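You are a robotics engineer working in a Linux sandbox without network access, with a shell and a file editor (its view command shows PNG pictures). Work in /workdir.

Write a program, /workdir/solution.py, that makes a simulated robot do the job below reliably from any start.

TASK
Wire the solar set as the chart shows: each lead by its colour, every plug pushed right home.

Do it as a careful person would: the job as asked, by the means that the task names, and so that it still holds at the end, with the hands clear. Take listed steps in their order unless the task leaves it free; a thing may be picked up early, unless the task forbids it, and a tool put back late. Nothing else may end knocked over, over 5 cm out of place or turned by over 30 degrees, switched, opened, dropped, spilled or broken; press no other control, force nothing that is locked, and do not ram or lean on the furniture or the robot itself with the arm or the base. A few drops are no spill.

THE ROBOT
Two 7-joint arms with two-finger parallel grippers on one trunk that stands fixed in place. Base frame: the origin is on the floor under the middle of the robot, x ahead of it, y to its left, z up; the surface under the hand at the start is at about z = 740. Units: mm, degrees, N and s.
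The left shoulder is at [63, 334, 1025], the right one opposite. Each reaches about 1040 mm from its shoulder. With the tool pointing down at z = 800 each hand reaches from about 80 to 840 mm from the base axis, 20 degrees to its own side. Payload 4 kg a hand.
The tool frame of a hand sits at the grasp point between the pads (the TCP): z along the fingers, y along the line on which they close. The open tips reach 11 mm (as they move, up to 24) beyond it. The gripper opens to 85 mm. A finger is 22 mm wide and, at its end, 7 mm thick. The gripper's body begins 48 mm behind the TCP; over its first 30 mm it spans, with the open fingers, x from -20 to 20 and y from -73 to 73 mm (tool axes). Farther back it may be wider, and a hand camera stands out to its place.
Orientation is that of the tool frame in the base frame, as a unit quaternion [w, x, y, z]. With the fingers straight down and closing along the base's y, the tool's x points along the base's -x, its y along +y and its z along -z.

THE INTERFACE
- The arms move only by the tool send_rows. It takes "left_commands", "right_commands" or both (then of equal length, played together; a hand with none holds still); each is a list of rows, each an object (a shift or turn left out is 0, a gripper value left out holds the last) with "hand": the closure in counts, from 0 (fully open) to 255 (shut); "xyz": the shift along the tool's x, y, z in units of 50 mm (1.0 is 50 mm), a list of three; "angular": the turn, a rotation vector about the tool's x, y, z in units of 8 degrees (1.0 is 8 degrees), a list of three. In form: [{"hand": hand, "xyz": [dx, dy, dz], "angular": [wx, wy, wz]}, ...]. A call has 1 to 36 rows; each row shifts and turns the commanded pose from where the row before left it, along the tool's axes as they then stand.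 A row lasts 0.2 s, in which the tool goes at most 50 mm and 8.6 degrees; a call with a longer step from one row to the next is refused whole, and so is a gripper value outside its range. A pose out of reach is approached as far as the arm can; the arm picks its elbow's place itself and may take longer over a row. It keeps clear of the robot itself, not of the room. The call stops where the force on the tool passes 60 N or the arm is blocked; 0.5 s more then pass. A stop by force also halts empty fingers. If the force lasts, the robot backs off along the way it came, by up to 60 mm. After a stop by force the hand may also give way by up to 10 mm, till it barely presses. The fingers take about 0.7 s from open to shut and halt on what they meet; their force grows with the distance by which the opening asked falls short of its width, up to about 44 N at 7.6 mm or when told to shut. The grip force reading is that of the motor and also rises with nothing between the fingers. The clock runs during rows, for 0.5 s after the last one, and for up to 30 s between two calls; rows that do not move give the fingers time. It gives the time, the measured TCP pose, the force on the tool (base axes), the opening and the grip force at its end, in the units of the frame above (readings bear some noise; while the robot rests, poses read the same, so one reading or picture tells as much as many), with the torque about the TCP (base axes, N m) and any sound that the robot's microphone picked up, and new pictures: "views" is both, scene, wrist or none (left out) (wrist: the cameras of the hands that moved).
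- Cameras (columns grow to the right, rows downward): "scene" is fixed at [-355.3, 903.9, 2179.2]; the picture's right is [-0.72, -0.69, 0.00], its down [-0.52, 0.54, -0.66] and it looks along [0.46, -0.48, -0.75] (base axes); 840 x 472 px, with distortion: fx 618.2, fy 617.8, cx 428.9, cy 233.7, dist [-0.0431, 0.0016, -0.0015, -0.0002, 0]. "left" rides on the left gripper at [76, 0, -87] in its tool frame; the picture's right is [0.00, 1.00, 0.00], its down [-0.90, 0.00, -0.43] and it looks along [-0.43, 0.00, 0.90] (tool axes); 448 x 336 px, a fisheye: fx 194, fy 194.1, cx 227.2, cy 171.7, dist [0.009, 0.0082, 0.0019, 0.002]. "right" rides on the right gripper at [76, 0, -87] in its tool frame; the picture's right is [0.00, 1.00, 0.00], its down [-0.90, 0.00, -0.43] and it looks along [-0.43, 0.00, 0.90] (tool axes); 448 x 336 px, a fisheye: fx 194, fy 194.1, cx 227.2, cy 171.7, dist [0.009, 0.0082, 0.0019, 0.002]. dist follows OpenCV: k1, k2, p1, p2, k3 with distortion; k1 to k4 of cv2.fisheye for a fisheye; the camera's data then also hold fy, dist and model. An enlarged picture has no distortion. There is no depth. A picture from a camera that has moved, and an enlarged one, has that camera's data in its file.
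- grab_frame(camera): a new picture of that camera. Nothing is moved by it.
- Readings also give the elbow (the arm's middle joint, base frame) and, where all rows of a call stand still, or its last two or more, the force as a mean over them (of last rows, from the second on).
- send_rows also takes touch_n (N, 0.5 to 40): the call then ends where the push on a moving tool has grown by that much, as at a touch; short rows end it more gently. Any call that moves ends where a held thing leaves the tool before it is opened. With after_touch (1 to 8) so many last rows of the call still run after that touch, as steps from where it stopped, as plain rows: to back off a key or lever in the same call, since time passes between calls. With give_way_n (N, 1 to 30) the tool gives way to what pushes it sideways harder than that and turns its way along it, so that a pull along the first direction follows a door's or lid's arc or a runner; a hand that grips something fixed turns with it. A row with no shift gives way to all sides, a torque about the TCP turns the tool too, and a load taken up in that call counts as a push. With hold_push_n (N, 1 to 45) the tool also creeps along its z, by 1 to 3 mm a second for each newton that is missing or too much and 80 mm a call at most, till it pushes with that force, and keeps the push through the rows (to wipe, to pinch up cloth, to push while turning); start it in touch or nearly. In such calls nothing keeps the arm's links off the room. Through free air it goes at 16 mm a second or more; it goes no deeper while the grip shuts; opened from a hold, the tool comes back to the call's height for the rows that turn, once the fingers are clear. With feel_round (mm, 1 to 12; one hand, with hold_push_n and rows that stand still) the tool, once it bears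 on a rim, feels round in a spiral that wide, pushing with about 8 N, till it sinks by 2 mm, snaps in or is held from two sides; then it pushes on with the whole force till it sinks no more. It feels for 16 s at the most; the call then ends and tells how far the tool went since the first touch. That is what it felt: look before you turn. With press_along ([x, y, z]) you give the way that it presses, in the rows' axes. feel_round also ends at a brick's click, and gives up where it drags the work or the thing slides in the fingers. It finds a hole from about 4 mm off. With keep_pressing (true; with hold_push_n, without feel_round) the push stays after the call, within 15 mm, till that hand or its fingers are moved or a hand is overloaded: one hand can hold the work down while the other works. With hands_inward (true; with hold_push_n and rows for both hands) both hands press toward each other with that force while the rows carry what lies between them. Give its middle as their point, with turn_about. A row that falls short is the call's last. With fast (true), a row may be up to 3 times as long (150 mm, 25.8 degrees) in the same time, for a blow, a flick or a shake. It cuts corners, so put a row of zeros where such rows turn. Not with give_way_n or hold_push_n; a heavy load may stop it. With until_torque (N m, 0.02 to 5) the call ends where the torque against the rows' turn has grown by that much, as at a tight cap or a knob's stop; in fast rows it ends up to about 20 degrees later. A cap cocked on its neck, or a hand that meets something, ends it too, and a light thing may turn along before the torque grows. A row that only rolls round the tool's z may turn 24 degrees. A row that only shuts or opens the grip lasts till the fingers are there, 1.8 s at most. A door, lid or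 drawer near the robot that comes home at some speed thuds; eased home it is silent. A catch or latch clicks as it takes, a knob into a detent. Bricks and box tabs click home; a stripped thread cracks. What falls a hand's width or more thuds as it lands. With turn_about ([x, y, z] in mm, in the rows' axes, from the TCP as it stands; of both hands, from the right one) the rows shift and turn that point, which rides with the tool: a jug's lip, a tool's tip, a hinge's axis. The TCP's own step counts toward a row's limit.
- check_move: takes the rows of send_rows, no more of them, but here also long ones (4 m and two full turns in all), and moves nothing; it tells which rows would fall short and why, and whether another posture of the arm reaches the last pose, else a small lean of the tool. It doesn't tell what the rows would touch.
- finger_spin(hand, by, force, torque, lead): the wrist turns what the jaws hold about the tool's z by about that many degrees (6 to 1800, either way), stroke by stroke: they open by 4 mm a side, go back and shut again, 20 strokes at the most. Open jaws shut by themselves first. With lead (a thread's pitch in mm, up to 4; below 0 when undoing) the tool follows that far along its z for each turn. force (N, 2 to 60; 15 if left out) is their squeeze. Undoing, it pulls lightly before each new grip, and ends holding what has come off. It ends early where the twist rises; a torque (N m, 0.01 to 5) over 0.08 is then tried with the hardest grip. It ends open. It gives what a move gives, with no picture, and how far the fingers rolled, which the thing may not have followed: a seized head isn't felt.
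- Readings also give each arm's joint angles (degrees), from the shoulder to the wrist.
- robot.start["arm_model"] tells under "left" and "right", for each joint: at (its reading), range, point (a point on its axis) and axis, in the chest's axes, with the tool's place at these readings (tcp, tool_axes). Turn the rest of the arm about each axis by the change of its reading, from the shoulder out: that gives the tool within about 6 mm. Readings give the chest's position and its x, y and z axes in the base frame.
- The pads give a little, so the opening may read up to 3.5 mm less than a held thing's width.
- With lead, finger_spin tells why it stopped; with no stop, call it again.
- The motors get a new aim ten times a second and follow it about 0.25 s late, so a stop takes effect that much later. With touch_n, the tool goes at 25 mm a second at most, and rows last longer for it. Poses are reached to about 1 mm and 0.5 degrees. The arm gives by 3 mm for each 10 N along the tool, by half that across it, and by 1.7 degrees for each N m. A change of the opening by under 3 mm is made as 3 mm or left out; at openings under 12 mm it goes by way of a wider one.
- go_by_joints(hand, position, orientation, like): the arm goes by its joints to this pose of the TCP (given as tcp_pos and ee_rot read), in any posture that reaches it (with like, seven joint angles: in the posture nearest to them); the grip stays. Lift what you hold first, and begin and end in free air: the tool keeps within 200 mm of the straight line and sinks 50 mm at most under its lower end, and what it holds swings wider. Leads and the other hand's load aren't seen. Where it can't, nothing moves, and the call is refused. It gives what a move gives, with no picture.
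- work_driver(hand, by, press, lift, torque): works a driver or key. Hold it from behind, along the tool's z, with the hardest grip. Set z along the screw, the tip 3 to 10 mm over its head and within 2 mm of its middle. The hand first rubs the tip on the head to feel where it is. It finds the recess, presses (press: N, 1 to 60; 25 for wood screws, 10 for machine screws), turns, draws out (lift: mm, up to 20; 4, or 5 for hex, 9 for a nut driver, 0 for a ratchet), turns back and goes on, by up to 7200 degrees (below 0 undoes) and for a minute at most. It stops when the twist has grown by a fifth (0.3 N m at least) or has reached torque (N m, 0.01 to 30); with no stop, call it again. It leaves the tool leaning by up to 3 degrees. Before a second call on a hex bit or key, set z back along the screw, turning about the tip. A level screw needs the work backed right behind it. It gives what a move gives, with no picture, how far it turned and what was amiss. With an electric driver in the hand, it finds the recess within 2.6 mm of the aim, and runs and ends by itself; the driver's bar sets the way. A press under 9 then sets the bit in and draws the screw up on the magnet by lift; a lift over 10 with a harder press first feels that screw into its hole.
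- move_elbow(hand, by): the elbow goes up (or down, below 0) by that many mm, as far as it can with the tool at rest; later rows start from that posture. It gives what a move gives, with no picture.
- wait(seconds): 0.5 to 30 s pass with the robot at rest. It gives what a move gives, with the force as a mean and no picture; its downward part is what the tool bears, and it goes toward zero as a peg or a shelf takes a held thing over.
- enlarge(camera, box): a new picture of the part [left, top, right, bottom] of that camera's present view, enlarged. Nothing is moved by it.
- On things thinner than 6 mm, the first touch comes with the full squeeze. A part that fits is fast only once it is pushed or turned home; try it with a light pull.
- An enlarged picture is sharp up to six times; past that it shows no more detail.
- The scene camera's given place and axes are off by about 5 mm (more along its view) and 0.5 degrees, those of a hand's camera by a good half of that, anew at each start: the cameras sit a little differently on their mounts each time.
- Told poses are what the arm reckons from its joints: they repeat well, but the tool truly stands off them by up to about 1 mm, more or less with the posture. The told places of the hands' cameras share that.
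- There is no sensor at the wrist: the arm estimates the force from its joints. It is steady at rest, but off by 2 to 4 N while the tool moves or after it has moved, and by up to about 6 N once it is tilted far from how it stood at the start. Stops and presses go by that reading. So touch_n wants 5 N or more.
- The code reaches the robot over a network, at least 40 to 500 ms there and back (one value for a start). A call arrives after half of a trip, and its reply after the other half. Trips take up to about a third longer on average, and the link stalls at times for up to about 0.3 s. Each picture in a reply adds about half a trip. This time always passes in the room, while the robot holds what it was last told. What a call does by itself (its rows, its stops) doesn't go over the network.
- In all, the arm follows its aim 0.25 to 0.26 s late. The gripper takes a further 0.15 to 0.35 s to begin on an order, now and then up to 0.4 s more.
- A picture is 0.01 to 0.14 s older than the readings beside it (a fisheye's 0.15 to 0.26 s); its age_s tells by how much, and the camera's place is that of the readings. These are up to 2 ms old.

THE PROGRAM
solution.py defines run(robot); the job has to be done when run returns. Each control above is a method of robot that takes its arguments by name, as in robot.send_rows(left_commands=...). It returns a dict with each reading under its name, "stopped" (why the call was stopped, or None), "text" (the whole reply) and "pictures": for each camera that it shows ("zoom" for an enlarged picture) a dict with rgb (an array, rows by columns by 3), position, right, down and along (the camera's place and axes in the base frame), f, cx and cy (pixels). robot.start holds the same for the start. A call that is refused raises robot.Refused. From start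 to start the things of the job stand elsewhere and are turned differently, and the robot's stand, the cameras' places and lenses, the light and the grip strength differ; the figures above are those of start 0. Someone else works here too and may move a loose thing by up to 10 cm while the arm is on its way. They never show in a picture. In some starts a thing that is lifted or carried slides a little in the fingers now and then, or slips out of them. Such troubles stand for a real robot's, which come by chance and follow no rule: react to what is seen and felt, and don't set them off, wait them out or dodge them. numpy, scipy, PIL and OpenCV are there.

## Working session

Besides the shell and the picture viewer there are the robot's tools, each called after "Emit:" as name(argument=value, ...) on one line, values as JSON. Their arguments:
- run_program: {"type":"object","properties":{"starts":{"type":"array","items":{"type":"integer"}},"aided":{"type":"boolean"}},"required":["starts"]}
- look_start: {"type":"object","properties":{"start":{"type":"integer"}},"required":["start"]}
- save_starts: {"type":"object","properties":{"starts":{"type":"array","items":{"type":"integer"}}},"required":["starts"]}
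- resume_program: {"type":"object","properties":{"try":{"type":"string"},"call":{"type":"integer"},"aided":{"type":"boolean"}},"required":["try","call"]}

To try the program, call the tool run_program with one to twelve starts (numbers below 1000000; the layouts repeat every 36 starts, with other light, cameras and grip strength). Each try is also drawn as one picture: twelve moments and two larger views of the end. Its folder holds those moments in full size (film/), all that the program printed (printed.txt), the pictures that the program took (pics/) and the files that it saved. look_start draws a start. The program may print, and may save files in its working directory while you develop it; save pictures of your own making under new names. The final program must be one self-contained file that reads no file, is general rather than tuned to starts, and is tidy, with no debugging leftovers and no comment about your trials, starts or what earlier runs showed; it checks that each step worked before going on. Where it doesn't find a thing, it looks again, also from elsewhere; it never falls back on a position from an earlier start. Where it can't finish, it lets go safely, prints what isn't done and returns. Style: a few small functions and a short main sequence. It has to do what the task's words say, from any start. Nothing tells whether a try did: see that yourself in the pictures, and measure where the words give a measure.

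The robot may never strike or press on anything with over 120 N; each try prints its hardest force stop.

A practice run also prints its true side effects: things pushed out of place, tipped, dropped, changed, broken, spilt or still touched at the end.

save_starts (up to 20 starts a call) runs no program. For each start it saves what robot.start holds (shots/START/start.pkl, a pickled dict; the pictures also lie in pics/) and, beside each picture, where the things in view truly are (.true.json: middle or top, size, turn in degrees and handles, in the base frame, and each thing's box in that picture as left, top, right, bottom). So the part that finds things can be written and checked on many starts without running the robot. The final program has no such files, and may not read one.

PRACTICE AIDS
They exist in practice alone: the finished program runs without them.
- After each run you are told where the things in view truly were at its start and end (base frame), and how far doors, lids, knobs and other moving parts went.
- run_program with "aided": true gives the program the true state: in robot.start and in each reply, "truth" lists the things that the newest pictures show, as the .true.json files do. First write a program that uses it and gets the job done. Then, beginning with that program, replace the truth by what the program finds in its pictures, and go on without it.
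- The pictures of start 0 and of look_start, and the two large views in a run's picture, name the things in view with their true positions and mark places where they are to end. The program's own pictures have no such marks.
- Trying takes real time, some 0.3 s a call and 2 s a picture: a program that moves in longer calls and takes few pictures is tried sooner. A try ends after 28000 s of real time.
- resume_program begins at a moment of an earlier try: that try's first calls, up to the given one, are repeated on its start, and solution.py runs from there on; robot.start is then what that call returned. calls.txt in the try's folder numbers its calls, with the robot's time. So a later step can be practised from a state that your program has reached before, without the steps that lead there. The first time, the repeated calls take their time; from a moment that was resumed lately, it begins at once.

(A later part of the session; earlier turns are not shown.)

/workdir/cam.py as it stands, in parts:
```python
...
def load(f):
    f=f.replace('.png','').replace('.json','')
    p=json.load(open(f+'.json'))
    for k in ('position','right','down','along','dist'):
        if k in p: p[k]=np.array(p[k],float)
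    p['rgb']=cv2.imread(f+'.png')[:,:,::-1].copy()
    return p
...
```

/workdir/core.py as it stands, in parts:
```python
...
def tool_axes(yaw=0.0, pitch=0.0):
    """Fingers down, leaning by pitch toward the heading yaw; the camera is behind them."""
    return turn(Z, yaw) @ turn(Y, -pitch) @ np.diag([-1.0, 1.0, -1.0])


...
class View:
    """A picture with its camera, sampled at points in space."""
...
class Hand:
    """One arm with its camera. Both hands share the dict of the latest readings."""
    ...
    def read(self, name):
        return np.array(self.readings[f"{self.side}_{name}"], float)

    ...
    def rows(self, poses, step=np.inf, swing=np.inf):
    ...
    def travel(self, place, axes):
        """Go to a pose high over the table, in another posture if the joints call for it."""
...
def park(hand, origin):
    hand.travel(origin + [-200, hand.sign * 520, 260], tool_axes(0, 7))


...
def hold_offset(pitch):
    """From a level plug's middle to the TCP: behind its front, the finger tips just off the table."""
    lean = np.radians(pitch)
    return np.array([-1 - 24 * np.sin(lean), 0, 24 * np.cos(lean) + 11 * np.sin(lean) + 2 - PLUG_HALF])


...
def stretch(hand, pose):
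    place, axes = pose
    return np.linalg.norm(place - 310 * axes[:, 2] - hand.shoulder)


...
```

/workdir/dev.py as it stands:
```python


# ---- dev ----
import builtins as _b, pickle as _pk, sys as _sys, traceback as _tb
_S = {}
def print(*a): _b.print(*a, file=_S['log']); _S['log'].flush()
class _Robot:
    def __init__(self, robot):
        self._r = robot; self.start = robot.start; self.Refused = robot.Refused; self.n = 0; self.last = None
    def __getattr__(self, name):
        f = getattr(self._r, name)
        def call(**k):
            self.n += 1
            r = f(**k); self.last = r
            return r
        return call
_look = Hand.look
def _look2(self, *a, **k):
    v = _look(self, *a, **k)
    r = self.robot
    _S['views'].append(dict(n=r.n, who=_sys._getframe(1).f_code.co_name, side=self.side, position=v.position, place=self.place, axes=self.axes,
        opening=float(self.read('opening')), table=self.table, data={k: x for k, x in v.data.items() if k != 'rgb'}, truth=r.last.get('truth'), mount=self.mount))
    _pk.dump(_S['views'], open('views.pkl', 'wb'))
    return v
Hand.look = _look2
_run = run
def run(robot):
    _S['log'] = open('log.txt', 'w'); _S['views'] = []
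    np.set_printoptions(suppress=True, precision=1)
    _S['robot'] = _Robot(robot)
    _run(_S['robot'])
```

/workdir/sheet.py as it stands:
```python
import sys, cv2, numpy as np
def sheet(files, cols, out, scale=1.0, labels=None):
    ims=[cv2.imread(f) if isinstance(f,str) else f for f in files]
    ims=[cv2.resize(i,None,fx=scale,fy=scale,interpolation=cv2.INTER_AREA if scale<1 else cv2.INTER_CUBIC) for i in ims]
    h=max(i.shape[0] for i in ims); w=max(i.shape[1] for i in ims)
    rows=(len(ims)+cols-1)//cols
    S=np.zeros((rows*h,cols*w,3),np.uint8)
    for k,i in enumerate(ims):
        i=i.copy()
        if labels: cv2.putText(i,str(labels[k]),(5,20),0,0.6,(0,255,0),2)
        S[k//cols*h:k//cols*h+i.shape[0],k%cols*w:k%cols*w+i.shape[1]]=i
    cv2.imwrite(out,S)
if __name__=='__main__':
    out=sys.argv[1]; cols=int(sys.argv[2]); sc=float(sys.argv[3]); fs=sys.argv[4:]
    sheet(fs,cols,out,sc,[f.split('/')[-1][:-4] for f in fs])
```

Emit:
run_program(starts=[1,2,0], aided=true)

```text
start 1: the program crashed; ended at 171 s after 127 calls; force stops 2, the hardest at 73 N; side effects: sun blue lead is still touched; picture: runs/012_start1/film.png
truly, at the start (base frame, mm): yellow lead middle [444.0, -115.0, 743.0]; yellow plug middle [552.0, -84.0, 748.0], turned -116.0 degrees; yellow plug middle [487.0, -219.0, 748.0], turned -116.0 degrees; red lead middle [429.0, -386.0, 743.0]; red plug middle [492.0, -293.0, 748.0], turned -76.0 degrees; red plug middle [528.0, -439.0, 748.0], turned -76.0 degrees; white lead middle [462.0, 347.0, 743.0]; white plug middle [560.0, 403.0, 748.0], turned -102.0 degrees; white plug middle [528.0, 256.0, 748.0], turned -102.0 degrees; blue lead middle [492.0, 67.0, 743.0]; blue plug middle [586.0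, 129.0, 748.0], turned -98.0 degrees; blue plug middle [564.0, -20.0, 748.0], turned -98.0 degrees
truly, at the end (base frame, mm): yellow lead middle [431.0, -72.0, 743.0]; yellow plug middle [539.0, 20.0, 748.0], turned -95.0 degrees; yellow plug middle [487.0, -219.0, 748.0], turned -116.0 degrees; red lead middle [437.0, -383.0, 743.0]; red plug middle [518.0, -303.0, 748.0], turned -88.0 degrees; red plug middle [528.0, -439.0, 748.0], turned -76.0 degrees; white lead middle [462.0, 347.0, 743.0]; white plug middle [560.0, 403.0, 748.0], turned -102.0 degrees; white plug middle [528.0, 256.0, 748.0], turned -102.0 degrees; blue lead middle [552.0, -147.0, 817.0]; blue plug middle [638.0, -70.0, 783.0], turned -101.0 degrees; blue plug middle [640.0, -384.0, 780.0], turned -94.0 degrees; wiring chart middle [941.0, 49.0, 873.0], turned -84.0 degrees
Traceback (most recent call last):
  File "solution.py", line 611, in run
    _run(_S['robot'])
    ~~~~^^^^^^^^^^^^^
  File "solution.py", line 579, in run
    let_go(hand)
    ~~~~~~^^^^^^
  File "solution.py", line 534, in let_go
    hand.move((up, hand.axes), (np.array([up[0] - 40, up[1], TABLE + 200]), hand.axes), step=25)
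    ~~~~~~~~~^^^^^^^^^^^^^^^^^^^^^^^^^^^^^^^^^^^^^^^^^^^^^^^^^^^^^^^^^^^^^^^^^^^^^^^^^^^^^^^^^^^
  File "solution.py", line 224, in move
    raise Trouble(f"the {self.side} hand fell short ({reply['stopped']})")
<run_path>.Trouble: the left hand fell short (stopped in row 4 (left hand): the force on the tool passed its limit at 73 N (the readings are from after the stop); the commanded pose is now the measured one)

start 2: the program ran to its end; ended at 532 s after 418 calls; force stops 0; side effects: none; picture: runs/012_start2/film.png
truly, at the start (base frame, mm): yellow lead middle [436.0, -151.0, 743.0]; yellow plug middle [461.0, -42.0, 748.0], turned -55.0 degrees; yellow plug middle [548.0, -164.0, 748.0], turned -55.0 degrees; red lead middle [516.0, -365.0, 743.0]; red plug middle [556.0, -261.0, 748.0], turned -63.0 degrees; red plug middle [624.0, -394.0, 748.0], turned -63.0 degrees; white lead middle [472.0, 485.0, 743.0]; white plug middle [583.0, 498.0, 748.0], turned -125.0 degrees; white plug middle [496.0, 376.0, 748.0], turned -125.0 degrees; blue lead middle [415.0, 181.0, 743.0]; blue plug middle [520.0, 219.0, 748.0], turned -112.0 degrees; blue plug middle [465.0, 80.0, 748.0], turned -112.0 degrees
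truly, at the end (base frame, mm): yellow lead middle [497.0, 207.0, 752.0]; yellow plug middle [591.0, 410.0, 780.0], turned -90.0 degrees; yellow plug middle [552.0, 70.0, 757.0], turned -81.0 degrees; red lead middle [516.0, -365.0, 743.0]; red plug middle [556.0, -261.0, 748.0], turned -63.0 degrees; red plug middle [624.0, -394.0, 748.0], turned -63.0 degrees; white lead middle [465.0, 490.0, 743.0]; white plug middle [583.0, 498.0, 748.0], turned -125.0 degrees; white plug middle [471.0, 382.0, 748.0], turned -130.0 degrees; blue lead middle [492.0, -89.0, 753.0]; blue plug middle [590.0, 26.0, 779.0], turned -91.0 degrees; blue plug middle [590.0, -285.0, 779.0], turned -91.0 degrees; wiring chart middle [883.0, 18.0, 873.0], turned -78.0 degrees

start 0: the program ran to its end; ended at 526 s after 416 calls; force stops 0; side effects: none; picture: runs/012_start0/film.png
truly, at the start (base frame, mm): yellow lead middle [396.0, -65.0, 743.0]; yellow plug middle [416.0, 46.0, 748.0], turned -52.0 degrees; yellow plug middle [508.0, -73.0, 748.0], turned -52.0 degrees; red lead middle [460.0, -307.0, 743.0]; red plug middle [512.0, -207.0, 748.0], turned -70.0 degrees; red plug middle [565.0, -348.0, 748.0], turned -70.0 degrees; white lead middle [461.0, 454.0, 743.0]; white plug middle [521.0, 549.0, 748.0], turned -74.0 degrees; white plug middle [562.0, 405.0, 748.0], turned -74.0 degrees; blue lead middle [401.0, 140.0, 743.0]; blue plug middle [438.0, 191.0, 748.0], turned -57.0 degrees; blue plug middle [520.0, 65.0, 748.0], turned -57.0 degrees
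truly, at the end (base frame, mm): yellow lead middle [502.0, 278.0, 752.0]; yellow plug middle [591.0, 460.0, 780.0], turned -90.0 degrees; yellow plug middle [559.0, 122.0, 757.0], turned -87.0 degrees; red lead middle [460.0, -307.0, 743.0]; red plug middle [512.0, -207.0, 748.0], turned -70.0 degrees; red plug middle [565.0, -348.0, 748.0], turned -70.0 degrees; white lead middle [461.0, 454.0, 743.0]; white plug middle [521.0, 549.0, 748.0], turned -74.0 degrees; white plug middle [562.0, 405.0, 748.0], turned -74.0 degrees; blue lead middle [506.0, -26.0, 757.0]; blue plug middle [591.0, 76.0, 780.0], turned -90.0 degrees; blue plug middle [590.0, -235.0, 780.0], turned -91.0 degrees
```

```bash
cd /workdir && cut -c1-200 runs/012_start1/log.txt; echo; cut -c1-200 runs/012_start2/log.txt | head -75
```

```text
CAL left 14.05 [ 74.9  -1.4 -88.3] 0.7
CAL right 14.45 [ 77.2   1.1 -87.7] 0.73
RINGS [658. -53. 740.] [([656.0, 310.5, 780.0], 'pale'), ([657.0, 144.4, 780.0], 'red'), ([657.0, 22.4, 780.0], 'green'), ([657.0, -25.1, 780.0], 'green'), ([657.0, -72.6, 780.0], 'green'), ([656.0, -
PLUGS [('r', 528, -440, 15, 1.57), ('b', 590, 127, -7, 1.54), ('w', 562, 400, -15, 1.54), ('y', 488, -220, -22, 1.53), ('r', 490, -294, 15, 1.5), ('w', 532, 254, -15, 1.5), ('y', 550, -87, -30, 1.49),
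JOB right blue [566.5 -19.1 748. ] PUMP PUMP 48.0
CLOSE [564.6 -20.4 748. ] -8.4 0.71 1.6
PICK [-0.4  0.1  0.1] None 15.7
HELD [ 4.9 -2.6 -0.5] 0.44
RING [ 656.5 -386.2  779.6] [ 0.   0.6 -0.4] 0.97
   push 10.0 3.1 False [0.2 0.1] [3.  2.7]
   push 11.2 6.0 False [0.2 0.2] [3.7 2.6]
   push 16.2 8.1 True [0.1 0.3] [3.2 4. ]
   push 22.4 8.2 False [0.1 0.3] [2.7 5.9]
PLUGS [('r', 528, -440, 15, 1.59), ('y', 489, -219, -22, 1.55), ('w', 562, 399, -15, 1.52), ('w', 532, 255, -15, 1.5), ('y', 552, -87, -30, 1.48), ('r', 512, -312, 0, 1.41), ('b', 562, 33, 60, 1.32)]
JOB right blue [562.  33. 748.] PUMP CONTROLLER 103.5
CLOSE [559.6  32.6 748. ] 61.0 0.74 1.6
PICK [-0.4 -0.2  1.1] None 15.7
HELD [ 20.8 -11.9  -5.7] 0.54
RING [656.5 -74.9 779.6] [ 0.  -2.2 -0.4] 0.94
   push 9.6 2.9 False [0.9 2.6] [-2.5  4.4]
   push 15.0 4.1 False [0.7 2.6] [-3.4  5.8]
   push 16.2 8.1 True [0.8 2.6] [-2.5  6. ]
   push 20.9 8.4 False [0.8 2.4] [-3.3  7.6]
PLUGS [('y', 488, -220, -22, 1.57), ('r', 528, -441, 15, 1.56), ('w', 562, 400, -15, 1.55), ('w', 532, 256, -15, 1.53), ('r', 512, -313, 0, 1.4), ('y', 554, -74, -15, 1.18)]
JOB left yellow [554.5 -73.6 748. ] PANEL PANEL 149.9
CLOSE [555.1 -84.1 748. ] -25.7 0.63 1.32
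PICK [-0.1 -0.5  0.1] None 15.7
TROUBLE the left hand fell short (stopped in row 9 (left hand): the force on the tool passed its limit at 69 N (the readings are from after the stop); the commanded pose is now the measured one)

CAL left 14.05 [ 74.1   0.8 -82.5] 0.66
CAL right 14.05 [ 72.7   3.8 -84.8] 0.56
RINGS [606.  47. 740.] [([605.0, 409.5, 780.0], 'pale'), ([605.0, 243.6, 780.0], 'red'), ([605.0, 122.6, 780.0], 'green'), ([605.0, 74.6, 780.0], 'green'), ([604.0, 28.6, 780.0], 'green'), ([605.0, -2
PLUGS [('y', 463, -40, 37, 1.55), ('w', 499, 375, -37, 1.53), ('w', 586, 497, -30, 1.53), ('r', 623, -394, 30, 1.51), ('r', 558, -263, 22, 1.51), ('y', 547, -163, 37, 1.45), ('b', 467, 78, -22, 1.42),
JOB right blue [467.  78. 748.] PUMP PUMP 41.5
CLOSE [466.8  79.1 748. ] -22.6 0.68 1.6
PICK [0.4 0.2 0.6] None 15.5
HELD [ 1.3 -3.7  0.9] 0.66
RING [ 605.  -285.4  779.1] [ 0.   0.1 -0.9] 0.91
   push 3.8 5.2 False [0.3 0.8] [-0.6  4.2]
   push 7.8 7.1 False [0.4 0.8] [-1.6  5.9]
   push 14.3 8.6 False [0.6 0.9] [-1.8  9.1]
   push 16.7 12.4 True [0.3 0.9] [-1.3  9.1]
   push 22.9 12.6 False [0.4 0.9] [-2.1 11.5]
PLUGS [('y', 464, -43, 37, 1.55), ('w', 584, 495, -37, 1.54), ('w', 498, 375, -37, 1.51), ('r', 623, -395, 30, 1.48), ('r', 554, -261, 22, 1.4), ('y', 552, -164, 52, 1.39), ('b', 485, 85, 60, 1.37)]
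JOB left blue [485.   85.4 748. ] PUMP CONTROLLER 94.2
CLOSE [483.4  89.3 748. ] 60.3 0.69 1.6
PICK [ 0.1 -0.5  0.4] None 15.5
HELD [ 6.  -3.7  0.1] 0.67
RING [605.   25.6 781.5] [ 0.  -3.   1.5] 0.94
   push 6.5 5.4 False [0.1 1.1] [-0.3  2.1]
   push 11.1 6.1 False [-0.1  1. ] [-0.2  5.1]
   push 15.8 8.1 False [0.1 1.4] [1.3 7.2]
   push 20.9 9.0 False [0.1 1.3] [2.3 9. ]
   push 20.3 13.3 True [0.  1.2] [2.5 7.9]
   push 25.6 13.4 False [0.  1.3] [4.2 8.8]
PLUGS [('w', 585, 497, -37, 1.53), ('r', 622, -393, 30, 1.52), ('w', 498, 375, -37, 1.5), ('y', 550, -162, 60, 1.46), ('y', 464, -40, 37, 1.38), ('r', 554, -261, 22, 1.35)]
JOB left yellow [464.5 -40.5 748. ] PANEL PANEL 143.0
CLOSE [463.1 -39.8 748. ] 35.7 0.58 1.51
PICK [-0.3 -0.2  0.8] None 15.9
HELD [15.8 -7.6 -9.3] 0.4
RING [605.  410.2 780.5] [0.  0.7 0.5] 0.7
   push 19.1 -2.5 False [0.5 0.2] [0.3 7. ]
   push 24.1 -2.2 False [ 0.5 -0.5] [-0.5  8. ]
   push 29.1 -1.1 False [ 0.1 -2. ] [0.3 7.5]
   push 32.7 1.3 False [ 0. -4.] [-1.1  9.1]
   push 35.1 2.6 False [ 0.  -4.8] [-1.3  8.6]
   push 37.6 4.5 False [-0.1 -5.9] [-0.4  7.8]
   push 40.4 7.2 False [-0.1 -6.7] [-0.3  5.5]
   push 40.8 10.1 False [-0.4 -7.7] [0.4 4. ]
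   push 34.5 16.3 False [-0.3 -7.7] [1.  3.4]
TROUBLE no snap
PLUGS [('w', 473, 381, -45, 1.55), ('w', 586, 496, -37, 1.54), ('r', 624, -397, 22, 1.5), ('y', 534, 384, 30, 1.5), ('r', 558, -264, 22, 1.35), ('y', 516, -88, -52, 1.29)]
JOB left yellow [533.5 383.5 748. ] PANEL PANEL 202.5
CLOSE [532.2 385.6 748. ] 31.6 0.74 1.6
PICK [0.8 0.9 0.2] None 15.5
HELD [ 0.6 -1.9  1.4] 0.72
RING [605.  410.2 780.8] [0.  0.7 0.8] 0.78
   push 1.5 6.7 False [0.5 0.4] [ 1.2 -0.8]
   push 6.4 8.3 False [0.6 0.5] [1.9 0.6]
   push 10.0 10.1 False [0.6 0.6] [2.  2.4]
   push 14.5 10.9 False [0.5 0.6] [2.7 4.2]
   push 15.7 15.0 True [0.8 0.5] [0.9 5.8]
   push 24.0 15.2 False [0.9 0.6] [1.3 8.5]
PLUGS [('w', 475, 381, -37, 1.56), ('w', 585, 496, -37, 1.5), ('r', 622, -394, 30, 1.49), ('r', 558, -262, 30, 1.37), ('y', 516, -80, -60, 1.32)]
JOB left yellow [516.5 -80.5 748. ] PANEL CONTROLLER 247.3
CLOSE [517.2 -82.  748. ] -57.0 0.79 1.6
PICK [ 0.6 -0.7  2.6] None 15.5
HELD [-3.  -1.7  1.8] 0.71
RING [605.   73.5 781.1] [ 0.  -1.1  1.1] 0.98
   push -0.4 7.6 False [-0.2 -0.4] [0.7 0.9]
   push 2.3 10.4 False [ 0.  -0.2] [1.6 1.8]
   push 7.1 11.8 False [0.1 0.1] [2.9 3.3]
   push 12.7 13.1 False [-0.1  0.1] [3.  7.3]
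   push 18.2 14.2 False [0.1 0.1] [5.7 9.4]
   push 24.5 15.6 False [0.  0.4] [ 7.5 12.1]
   push 30.0 15.7 False [0.  0.5] [ 7.6 12.3]
   push 34.5 15.9 False [-0.1  0.7] [ 8.8 17.1]
   push 37.0 16.0 False [-0.1  0.9] [10.8 21.9]
TROUBLE no snap
PLUGS [('w', 474, 381, -37, 1.56), ('w', 586, 495, -37, 1.54), ('r', 623, -394, 30, 1.5), ('r', 558, -261, 30, 1.36), ('y', 560, 69, 37, 1.09)]
JOB left yellow [559.5  69.5 748. ] PANEL CONTROLLER 303.5
CLOSE [565.4  73.8 748. ] 7.6 0.41 1.4
PICK [ 0.4 -0.1  0.7] None 15.5
HELD [-10.4   4.4  34.1] 0.7
```

```bash
cd /workdir/runs/012_start1/pics && ls *.png | tail -12 | tr '\n' ' '; python3 ../../../sheet.py ../../../tmp/a.png 4 0.9 $(ls *.png | tail -12)
```

```text
084_left.png 090_right.png 094_right.png 100_zoom.png 105_zoom.png 110_zoom.png 123_left.png 127_left.png 132_right.png 135_right.png 142_zoom.png 147_zoom.png 
```

View /workdir/tmp/a.png

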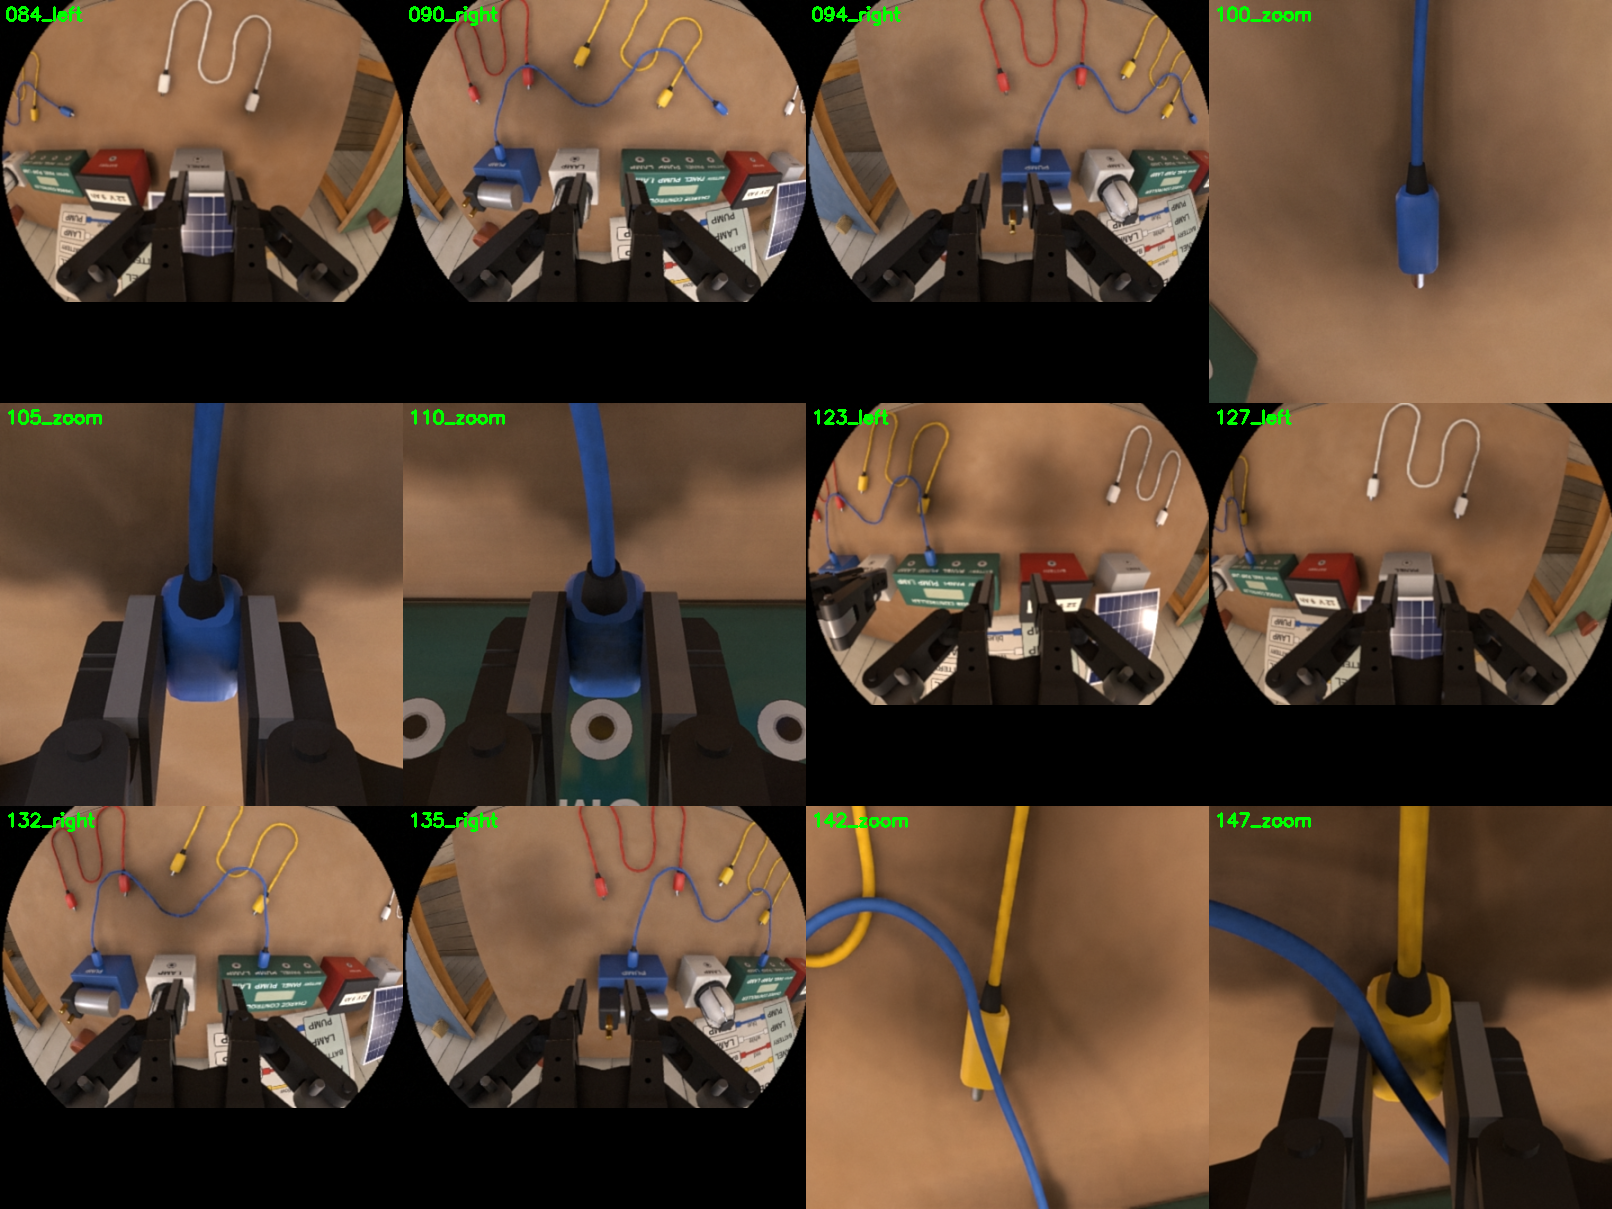

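View /workdir/runs/012_start1/film.png

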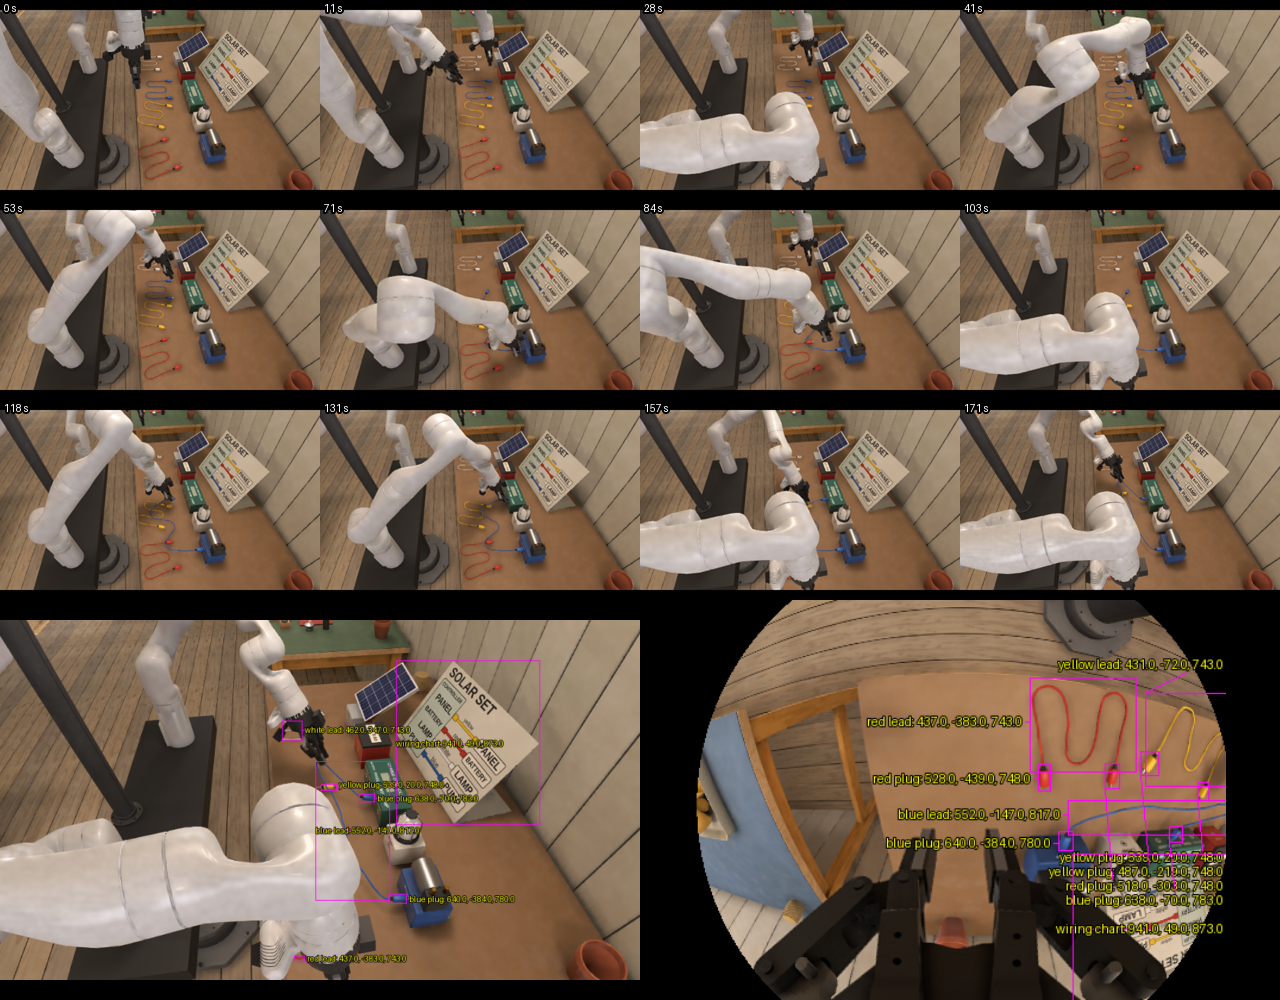

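```bash
cd /workdir && cat > views.py <<'E'
import pickle, glob, numpy as np, cv2, json
import core
from core import *
np.set_printoptions(suppress=True,precision=1,linewidth=200)
def views(run):
    vs=pickle.load(open(f'runs/{run}/views.pkl','rb'))
    fs=[f for f in sorted(glob.glob(f'runs/{run}/pics/*.png'),key=lambda f:int(f.split('/')[-1].split('_')[0])) if '/000_' not in f]
    for v,f in zip(vs,fs):
        v['file']=f; v['id']=f.split('/')[-1].split('_')[0]
    return [v for v in vs if 'file' in v]
def view(v):
    return View(dict(v['data'],rgb=cv2.imread(v['file'])[:,:,::-1].copy()),v['position'])
def things(v):
    t=v['truth']
    return t['things'] if isinstance(t,dict) else t
def nearest_plug(v):
    ps=[t for t in things(v) or [] if t['name'].endswith('plug')]
    return min(ps,key=lambda t:np.linalg.norm(np.array(t['centre'])-v['place'])) if ps else None
E
cat > tmp/t2.py <<'E'
import sys; sys.path.insert(0,'/workdir')
from views import *
for run in sys.argv[1:]:
    for v in views(run):
        if v['who'] in('pick','plug_in'):
            t=nearest_plug(v)
            level=v['axes']@tool_axes(0,25).T
            rel=level.T@(np.array(t['centre'])-v['place'])+hold_offset(25)
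            print(run,v['id'],v['who'],v['side'],t['name'],rel,'tilt',t.get('tilt'),t.get('yaw'),t.get('foot_top_z'),v['opening'])
print(t)
E
python3 tmp/t2.py 012_start2 012_start0
```

```text
012_start2 057 pick right blue plug [-2.8  0.7 -0.6] tilt 90 -112.0 [740.0, 756.0] 15.5
012_start2 062 plug_in right blue plug [-2.9 -0.5 -1.3] tilt 90 -90.0 [772.0, 787.0] 15.5
012_start2 103 pick left blue plug [-2.7  1.3 -0.4] tilt 90 -29.0 [740.0, 756.0] 15.5
012_start2 108 plug_in left blue plug [-2.7 -0.  -0.9] tilt 90 -90.0 [771.0, 787.0] 15.5
012_start2 147 pick left yellow plug [ 1.4  0.2 -0.9] tilt 90 -57.0 [740.0, 757.0] 15.9
012_start2 154 plug_in left yellow plug [ 6.  -1.6 -3. ] tilt 100 -94.0 [764.0, 790.0] 16.3
012_start2 196 pick left yellow plug [-4.7 -0.  -0.2] tilt 90 -58.0 [740.0, 756.0] 15.5
012_start2 200 plug_in left yellow plug [-5.  -1.  -0.6] tilt 90 -90.0 [771.0, 787.0] 15.5
012_start2 237 pick left yellow plug [-8.2 -0.3 -0.6] tilt 90 -147.0 [743.0, 758.0] 15.5
012_start2 243 plug_in left yellow plug [-8.7 -0.4  0.2] tilt 90 -90.0 [772.0, 788.0] 15.5
012_start2 284 pick left yellow plug [-14.9   0.2   5.3] tilt 57 -83.0 [735.0, 774.0] 15.5
012_start2 288 plug_in left yellow plug [-15.    0.4   5.6] tilt 58 -91.0 [766.0, 804.0] 15.5
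012_start2 330 pick left yellow plug [-12.9   0.2   7.9] tilt 47 -95.0 [735.0, 779.0] 15.5
012_start2 334 plug_in left yellow plug [-13.8  -0.2   7.7] tilt 48 -90.0 [766.0, 810.0] 15.5
012_start2 373 pick left yellow plug [13.7  1.9 -9.7] tilt 90 -66.0 [740.0, 756.0] 0.0
012_start2 401 pick left yellow plug [-8.6 -0.1  3.4] tilt 71 -79.0 [737.0, 767.0] 15.5
012_start2 405 plug_in left yellow plug [-9.1 -0.2  2.9] tilt 71 -91.0 [769.0, 800.0] 15.5
012_start2 444 pick left yellow plug [-9.6  0.4  6.2] tilt 56 -67.0 [735.0, 774.0] 15.5
012_start2 448 plug_in left yellow plug [-10.    0.8   5.3] tilt 55 -90.0 [765.0, 805.0] 15.5
012_start0 059 pick right blue plug [ 1.   0.6 -0.6] tilt 90 -57.0 [740.0, 756.0] 15.7
012_start0 064 plug_in right blue plug [ 1.5  0.6 -0.8] tilt 90 -90.0 [771.0, 787.0] 15.7
012_start0 104 pick left blue plug [-4.2 -0.1  0.4] tilt 90 -145.0 [741.0, 757.0] 15.7
012_start0 110 plug_in left blue plug [-4.  -0.5 -0.2] tilt 90 -90.0 [773.0, 789.0] 15.7
012_start0 148 pick left yellow plug [-4.7  0.1  0.4] tilt 90 -42.0 [740.0, 756.0] 15.7
012_start0 153 plug_in left yellow plug [-4.7 -0.5 -0.4] tilt 90 -90.0 [773.0, 788.0] 15.7
012_start0 190 pick left yellow plug [-1.6 -1.2 -1.3] tilt 89 -152.0 [740.0, 757.0] 15.7
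012_start0 196 plug_in left yellow plug [-1.6 -0.3 -0.9] tilt 89 -90.0 [770.0, 787.0] 15.7
012_start0 239 pick left yellow plug [-6.4 -1.2  1.7] tilt 80 -103.0 [738.0, 762.0] 15.7
012_start0 243 plug_in left yellow plug [-6.4  0.3  2.4] tilt 81 -90.0 [770.0, 793.0] 15.7
012_start0 285 pick left yellow plug [-6.7 -0.8  2.1] tilt 81 -102.0 [739.0, 762.0] 15.7
012_start0 289 plug_in left yellow plug [-7.  -0.8  1.8] tilt 82 -91.0 [771.0, 794.0] 15.7
012_start0 330 pick left yellow plug [-6.7 -0.3  1.8] tilt 80 -101.0 [739.0, 762.0] 15.7
012_start0 334 plug_in left yellow plug [-7.5 -0.8  1.9] tilt 80 -90.0 [769.0, 793.0] 15.7
012_start0 373 pick left yellow plug [-11.3  -0.5   3.6] tilt 69 -92.0 [737.0, 768.0] 15.7
012_start0 377 plug_in left yellow plug [-11.4  -0.9   4.4] tilt 70 -90.0 [768.0, 800.0] 15.7
012_start0 416 pick left yellow plug [-16.4  -0.    6.9] tilt 54 -62.0 [735.0, 776.0] 16.0
012_start0 421 plug_in left yellow plug [-16.   -0.3   6.9] tilt 54 -89.0 [767.0, 808.0] 16.0
{'name': 'yellow plug', 'centre': [545.0, 122.0, 787.0], 'size': [16.0, 16.0, 48.0], 'yaw': -89.0, 'tilt': 54, 'foot_top_z': [767.0, 808.0]}
```

```bash
cd /workdir/runs && python3 ../sheet.py ../tmp/a.png 5 0.75 012_start2/pics/{142,147,154,232,237,243,279,284,288}_zoom.png 012_start2/pics/26*_left.png 012_start0/pics/{185,190,196,234,239,243}_zoom.png 012_start0/pics/2[12]*_left.png 012_start0/pics/2[2]*_right.png 2>&1 | tail -1; ls 012_start2/pics/*.png | sed 's/.*\///' | tr '\n' ' ' | cut -c150-800;  ls 012_start0/pics/*.png | sed 's/.*\///' | tr '\n' ' ' | cut -c300-800
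```

```text
_left.png 036_left.png 042_right.png 046_right.png 052_zoom.png 057_zoom.png 062_zoom.png 077_left.png 081_left.png 086_right.png 091_right.png 098_zoom.png 103_zoom.png 108_zoom.png 123_left.png 127_left.png 132_right.png 136_right.png 143_zoom.png 147_zoom.png 154_zoom.png 174_left.png 177_left.png 183_right.png 186_right.png 191_zoom.png 196_zoom.png 200_zoom.png 215_left.png 218_left.png 223_right.png 227_right.png 233_zoom.png 237_zoom.png 243_zoom.png 262_left.png 265_left.png 270_right.png 273_right.png 280_zoom.png 284_zoom.png 288_zoom.png 307_left.png 310_left.png 316_right.png 319_right.png 326_zoom.png 330_zoom.png 334_zoom.png 352
om.png 104_zoom.png 110_zoom.png 124_left.png 127_left.png 133_right.png 136_right.png 144_zoom.png 148_zoom.png 153_zoom.png 168_left.png 172_left.png 177_right.png 180_right.png 186_zoom.png 190_zoom.png 196_zoom.png 215_left.png 218_left.png 225_right.png 228_right.png 234_zoom.png 239_zoom.png 243_zoom.png 262_left.png 265_left.png 270_right.png 274_right.png 281_zoom.png 285_zoom.png 289_zoom.png 309_left.png 312_left.png 317_right.png 320_right.png 326_zoom.png 330_zoom.png 334_zoom.png 352
```

```bash
cd /workdir/runs && python3 ../sheet.py ../tmp/a.png 5 0.75 012_start2/pics/{143,147,154,233,237,243,280,284,288}_zoom.png 012_start2/pics/262_left.png 012_start0/pics/{186,190,196,234,239,243}_zoom.png 012_start0/pics/{168,215}_left.png 012_start0/pics/{225,228}_right.png; grep -A12 "JOB left yellow" 012_start0/log.txt | cut -c1-100 | sed -n 13,27p
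```

```text
JOB left yellow [545.5 -62.  748. ] PANEL CONTROLLER 199.4
CLOSE [550.2 -63.1 748. ] -61.8 0.68 1.54
PICK [-1.1 -1.7  1.3] None 15.7
HELD [ 5.9 -4.7  0.4] 0.75
RING [607.  124.3 779.5] [ 0.   2.  -0.5] 0.99
   push 11.6 1.2 False [0.2 0. ] [3.8 6.3]
   push 17.4 1.3 False [0.2 0.2] [4.5 8.2]
   push 25.3 1.5 False [0.2 0.5] [ 5.1 11.1]
   push 32.1 1.7 False [0.2 0.7] [ 6.  13.7]
   push 33.4 2.0 False [0.1 0.9] [ 7.4 15.9]
   push 33.9 2.4 False [-0.3  0.8] [ 9.1 17.5]
   push 34.2 3.0 False [-0.1 -0.5] [ 8.4 17.9]
   push 33.4 3.8 False [-0.1 -2.5] [ 9.5 18.1]
--
JOB left yellow [560.5 111.2 748. ] PANEL CONTROLLER 254.3
```

View /workdir/tmp/a.png

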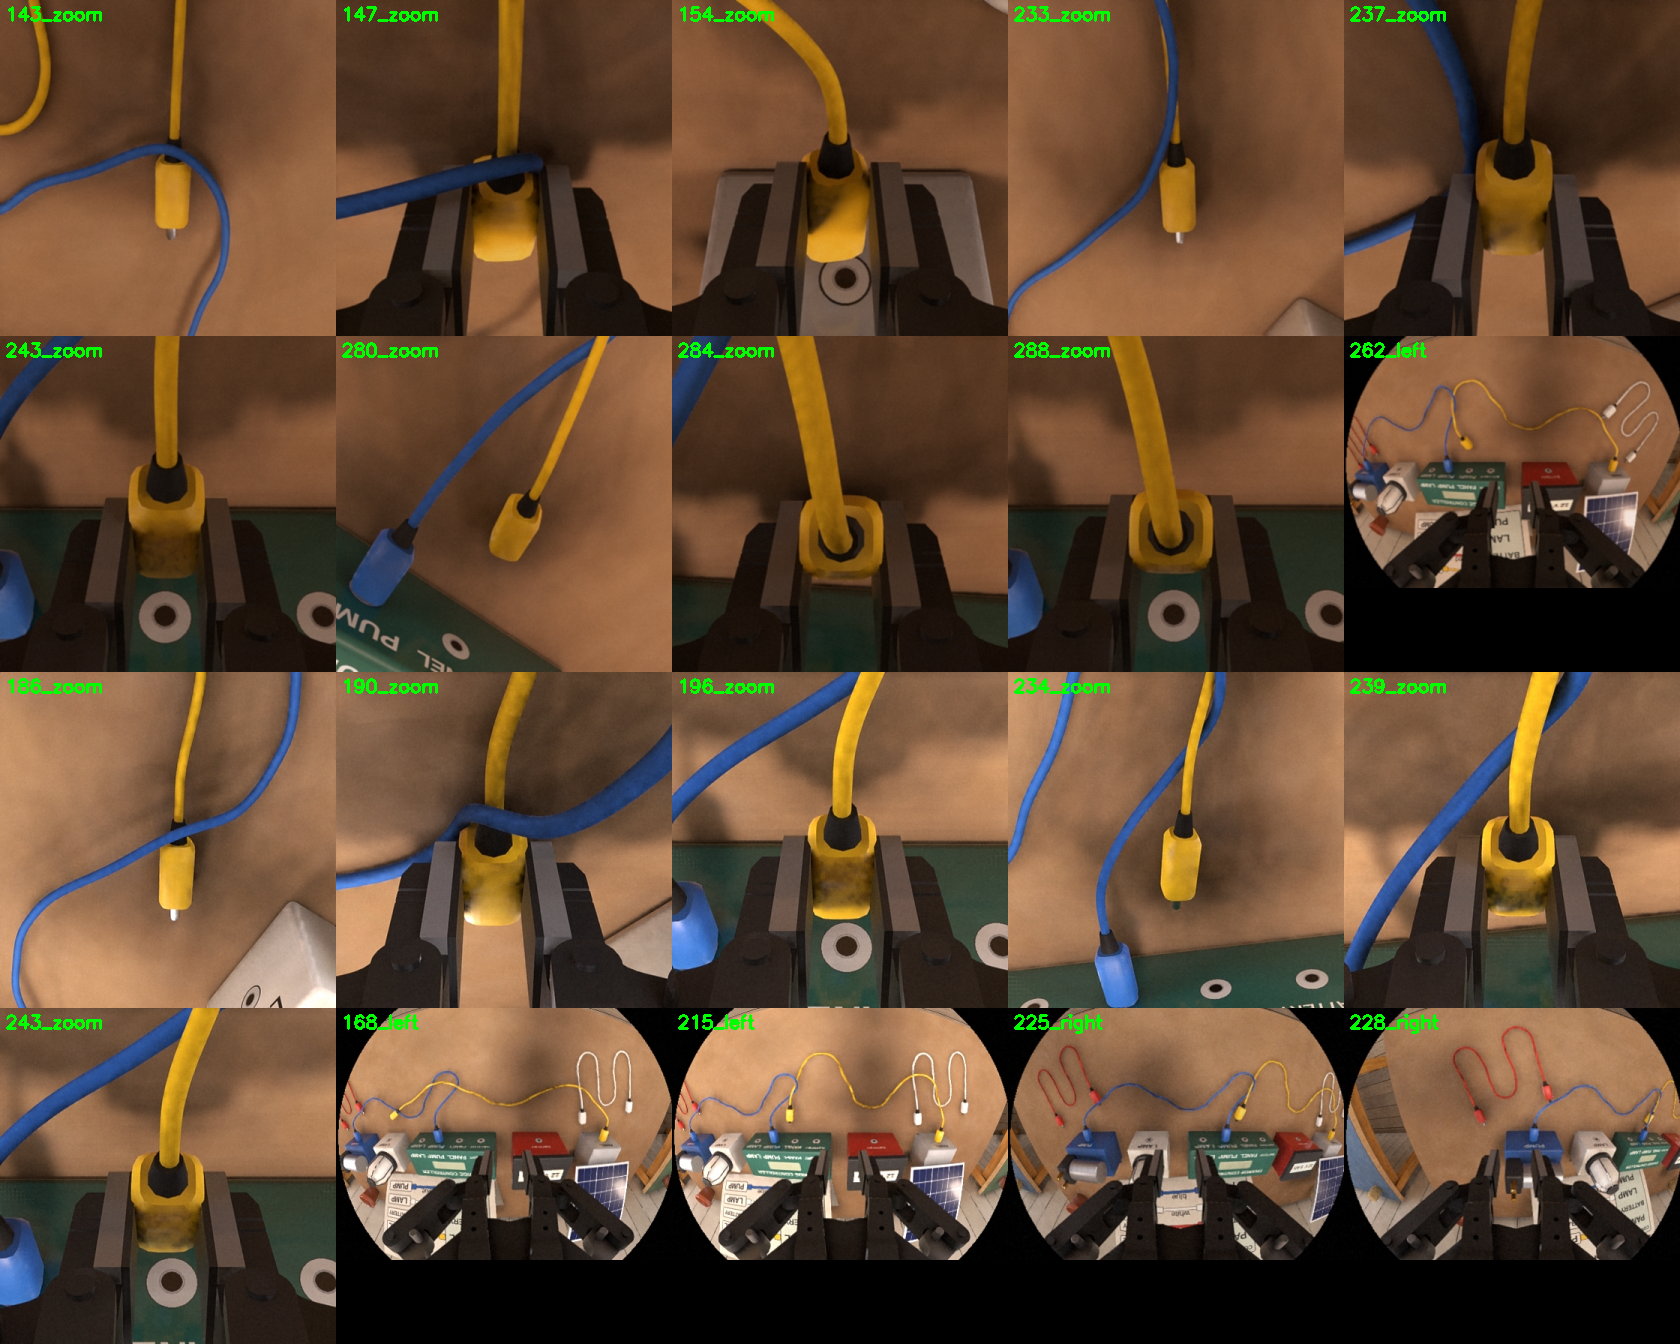

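```bash
cd /workdir && cat > tmp/exp1.py <<'E'

def run(robot):
    readings = dict(robot.start)
    hands = [Hand(robot, side, readings) for side in ("left", "right")]
    origin=np.array([605,0,740.])
    for hand in hands: park(hand,origin)
    for hand in hands:
        print(hand.side,'park',hand.read('joint angles'))
        for y in (450,150,-100):
            hand.travel(np.array([480,hand.sign*y,950.]),tool_axes(0,25))
            print(hand.side,y,hand.read('joint angles'))
            for pitch in (25,0):
                ok=[]
                for yaw in range(-150,151,30):
                    p=np.array([500,hand.sign*y,770.]); a=tool_axes(yaw,pitch)
                    r=robot.check_move(**{hand.side+'_commands':hand.rows([(p-150*a[:,2],a),(p,a),(p+[0,0,100],a),(p+[30,0,100],tool_axes(0,25))])})
                    ok.append(f"{yaw}:{'n' if 'fall short' in r['text'] else 'Y'}({stretch(hand,(p,a)):.0f})")
                    if 'fall short' in r['text'] and stretch(hand,(p,a))<680: last=r['text']
                print('  ',pitch,' '.join(ok))
        park(hand,origin)
    print(last)
E
cat core.py tmp/exp1.py dev.py > solution.py
```

```text
(no output)
```

Emit:
run_program(starts=[2], aided=true)

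```text
start 2: the program ran to its end; ended at 49 s after 155 calls; force stops 0; side effects: none; picture: runs/013_start2/film.png
truly, at the start (base frame, mm): yellow lead middle [436.0, -151.0, 743.0]; yellow plug middle [461.0, -42.0, 748.0], turned -55.0 degrees; yellow plug middle [548.0, -164.0, 748.0], turned -55.0 degrees; red lead middle [516.0, -365.0, 743.0]; red plug middle [556.0, -261.0, 748.0], turned -63.0 degrees; red plug middle [624.0, -394.0, 748.0], turned -63.0 degrees; white lead middle [472.0, 485.0, 743.0]; white plug middle [583.0, 498.0, 748.0], turned -125.0 degrees; white plug middle [496.0, 376.0, 748.0], turned -125.0 degrees; blue lead middle [415.0, 181.0, 743.0]; blue plug middle [520.0, 219.0, 748.0], turned -112.0 degrees; blue plug middle [465.0, 80.0, 748.0], turned -112.0 degrees
truly, at the end (base frame, mm): yellow lead middle [436.0, -151.0, 743.0]; yellow plug middle [461.0, -42.0, 748.0], turned -55.0 degrees; yellow plug middle [548.0, -164.0, 748.0], turned -55.0 degrees; red lead middle [516.0, -365.0, 743.0]; red plug middle [556.0, -261.0, 748.0], turned -63.0 degrees; red plug middle [624.0, -394.0, 748.0], turned -63.0 degrees; white lead middle [472.0, 485.0, 743.0]; white plug middle [583.0, 498.0, 748.0], turned -125.0 degrees; white plug middle [496.0, 376.0, 748.0], turned -125.0 degrees; blue lead middle [415.0, 181.0, 743.0]; blue plug middle [520.0, 219.0, 748.0], turned -112.0 degrees; blue plug middle [465.0, 80.0, 748.0], turned -112.0 degrees
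```

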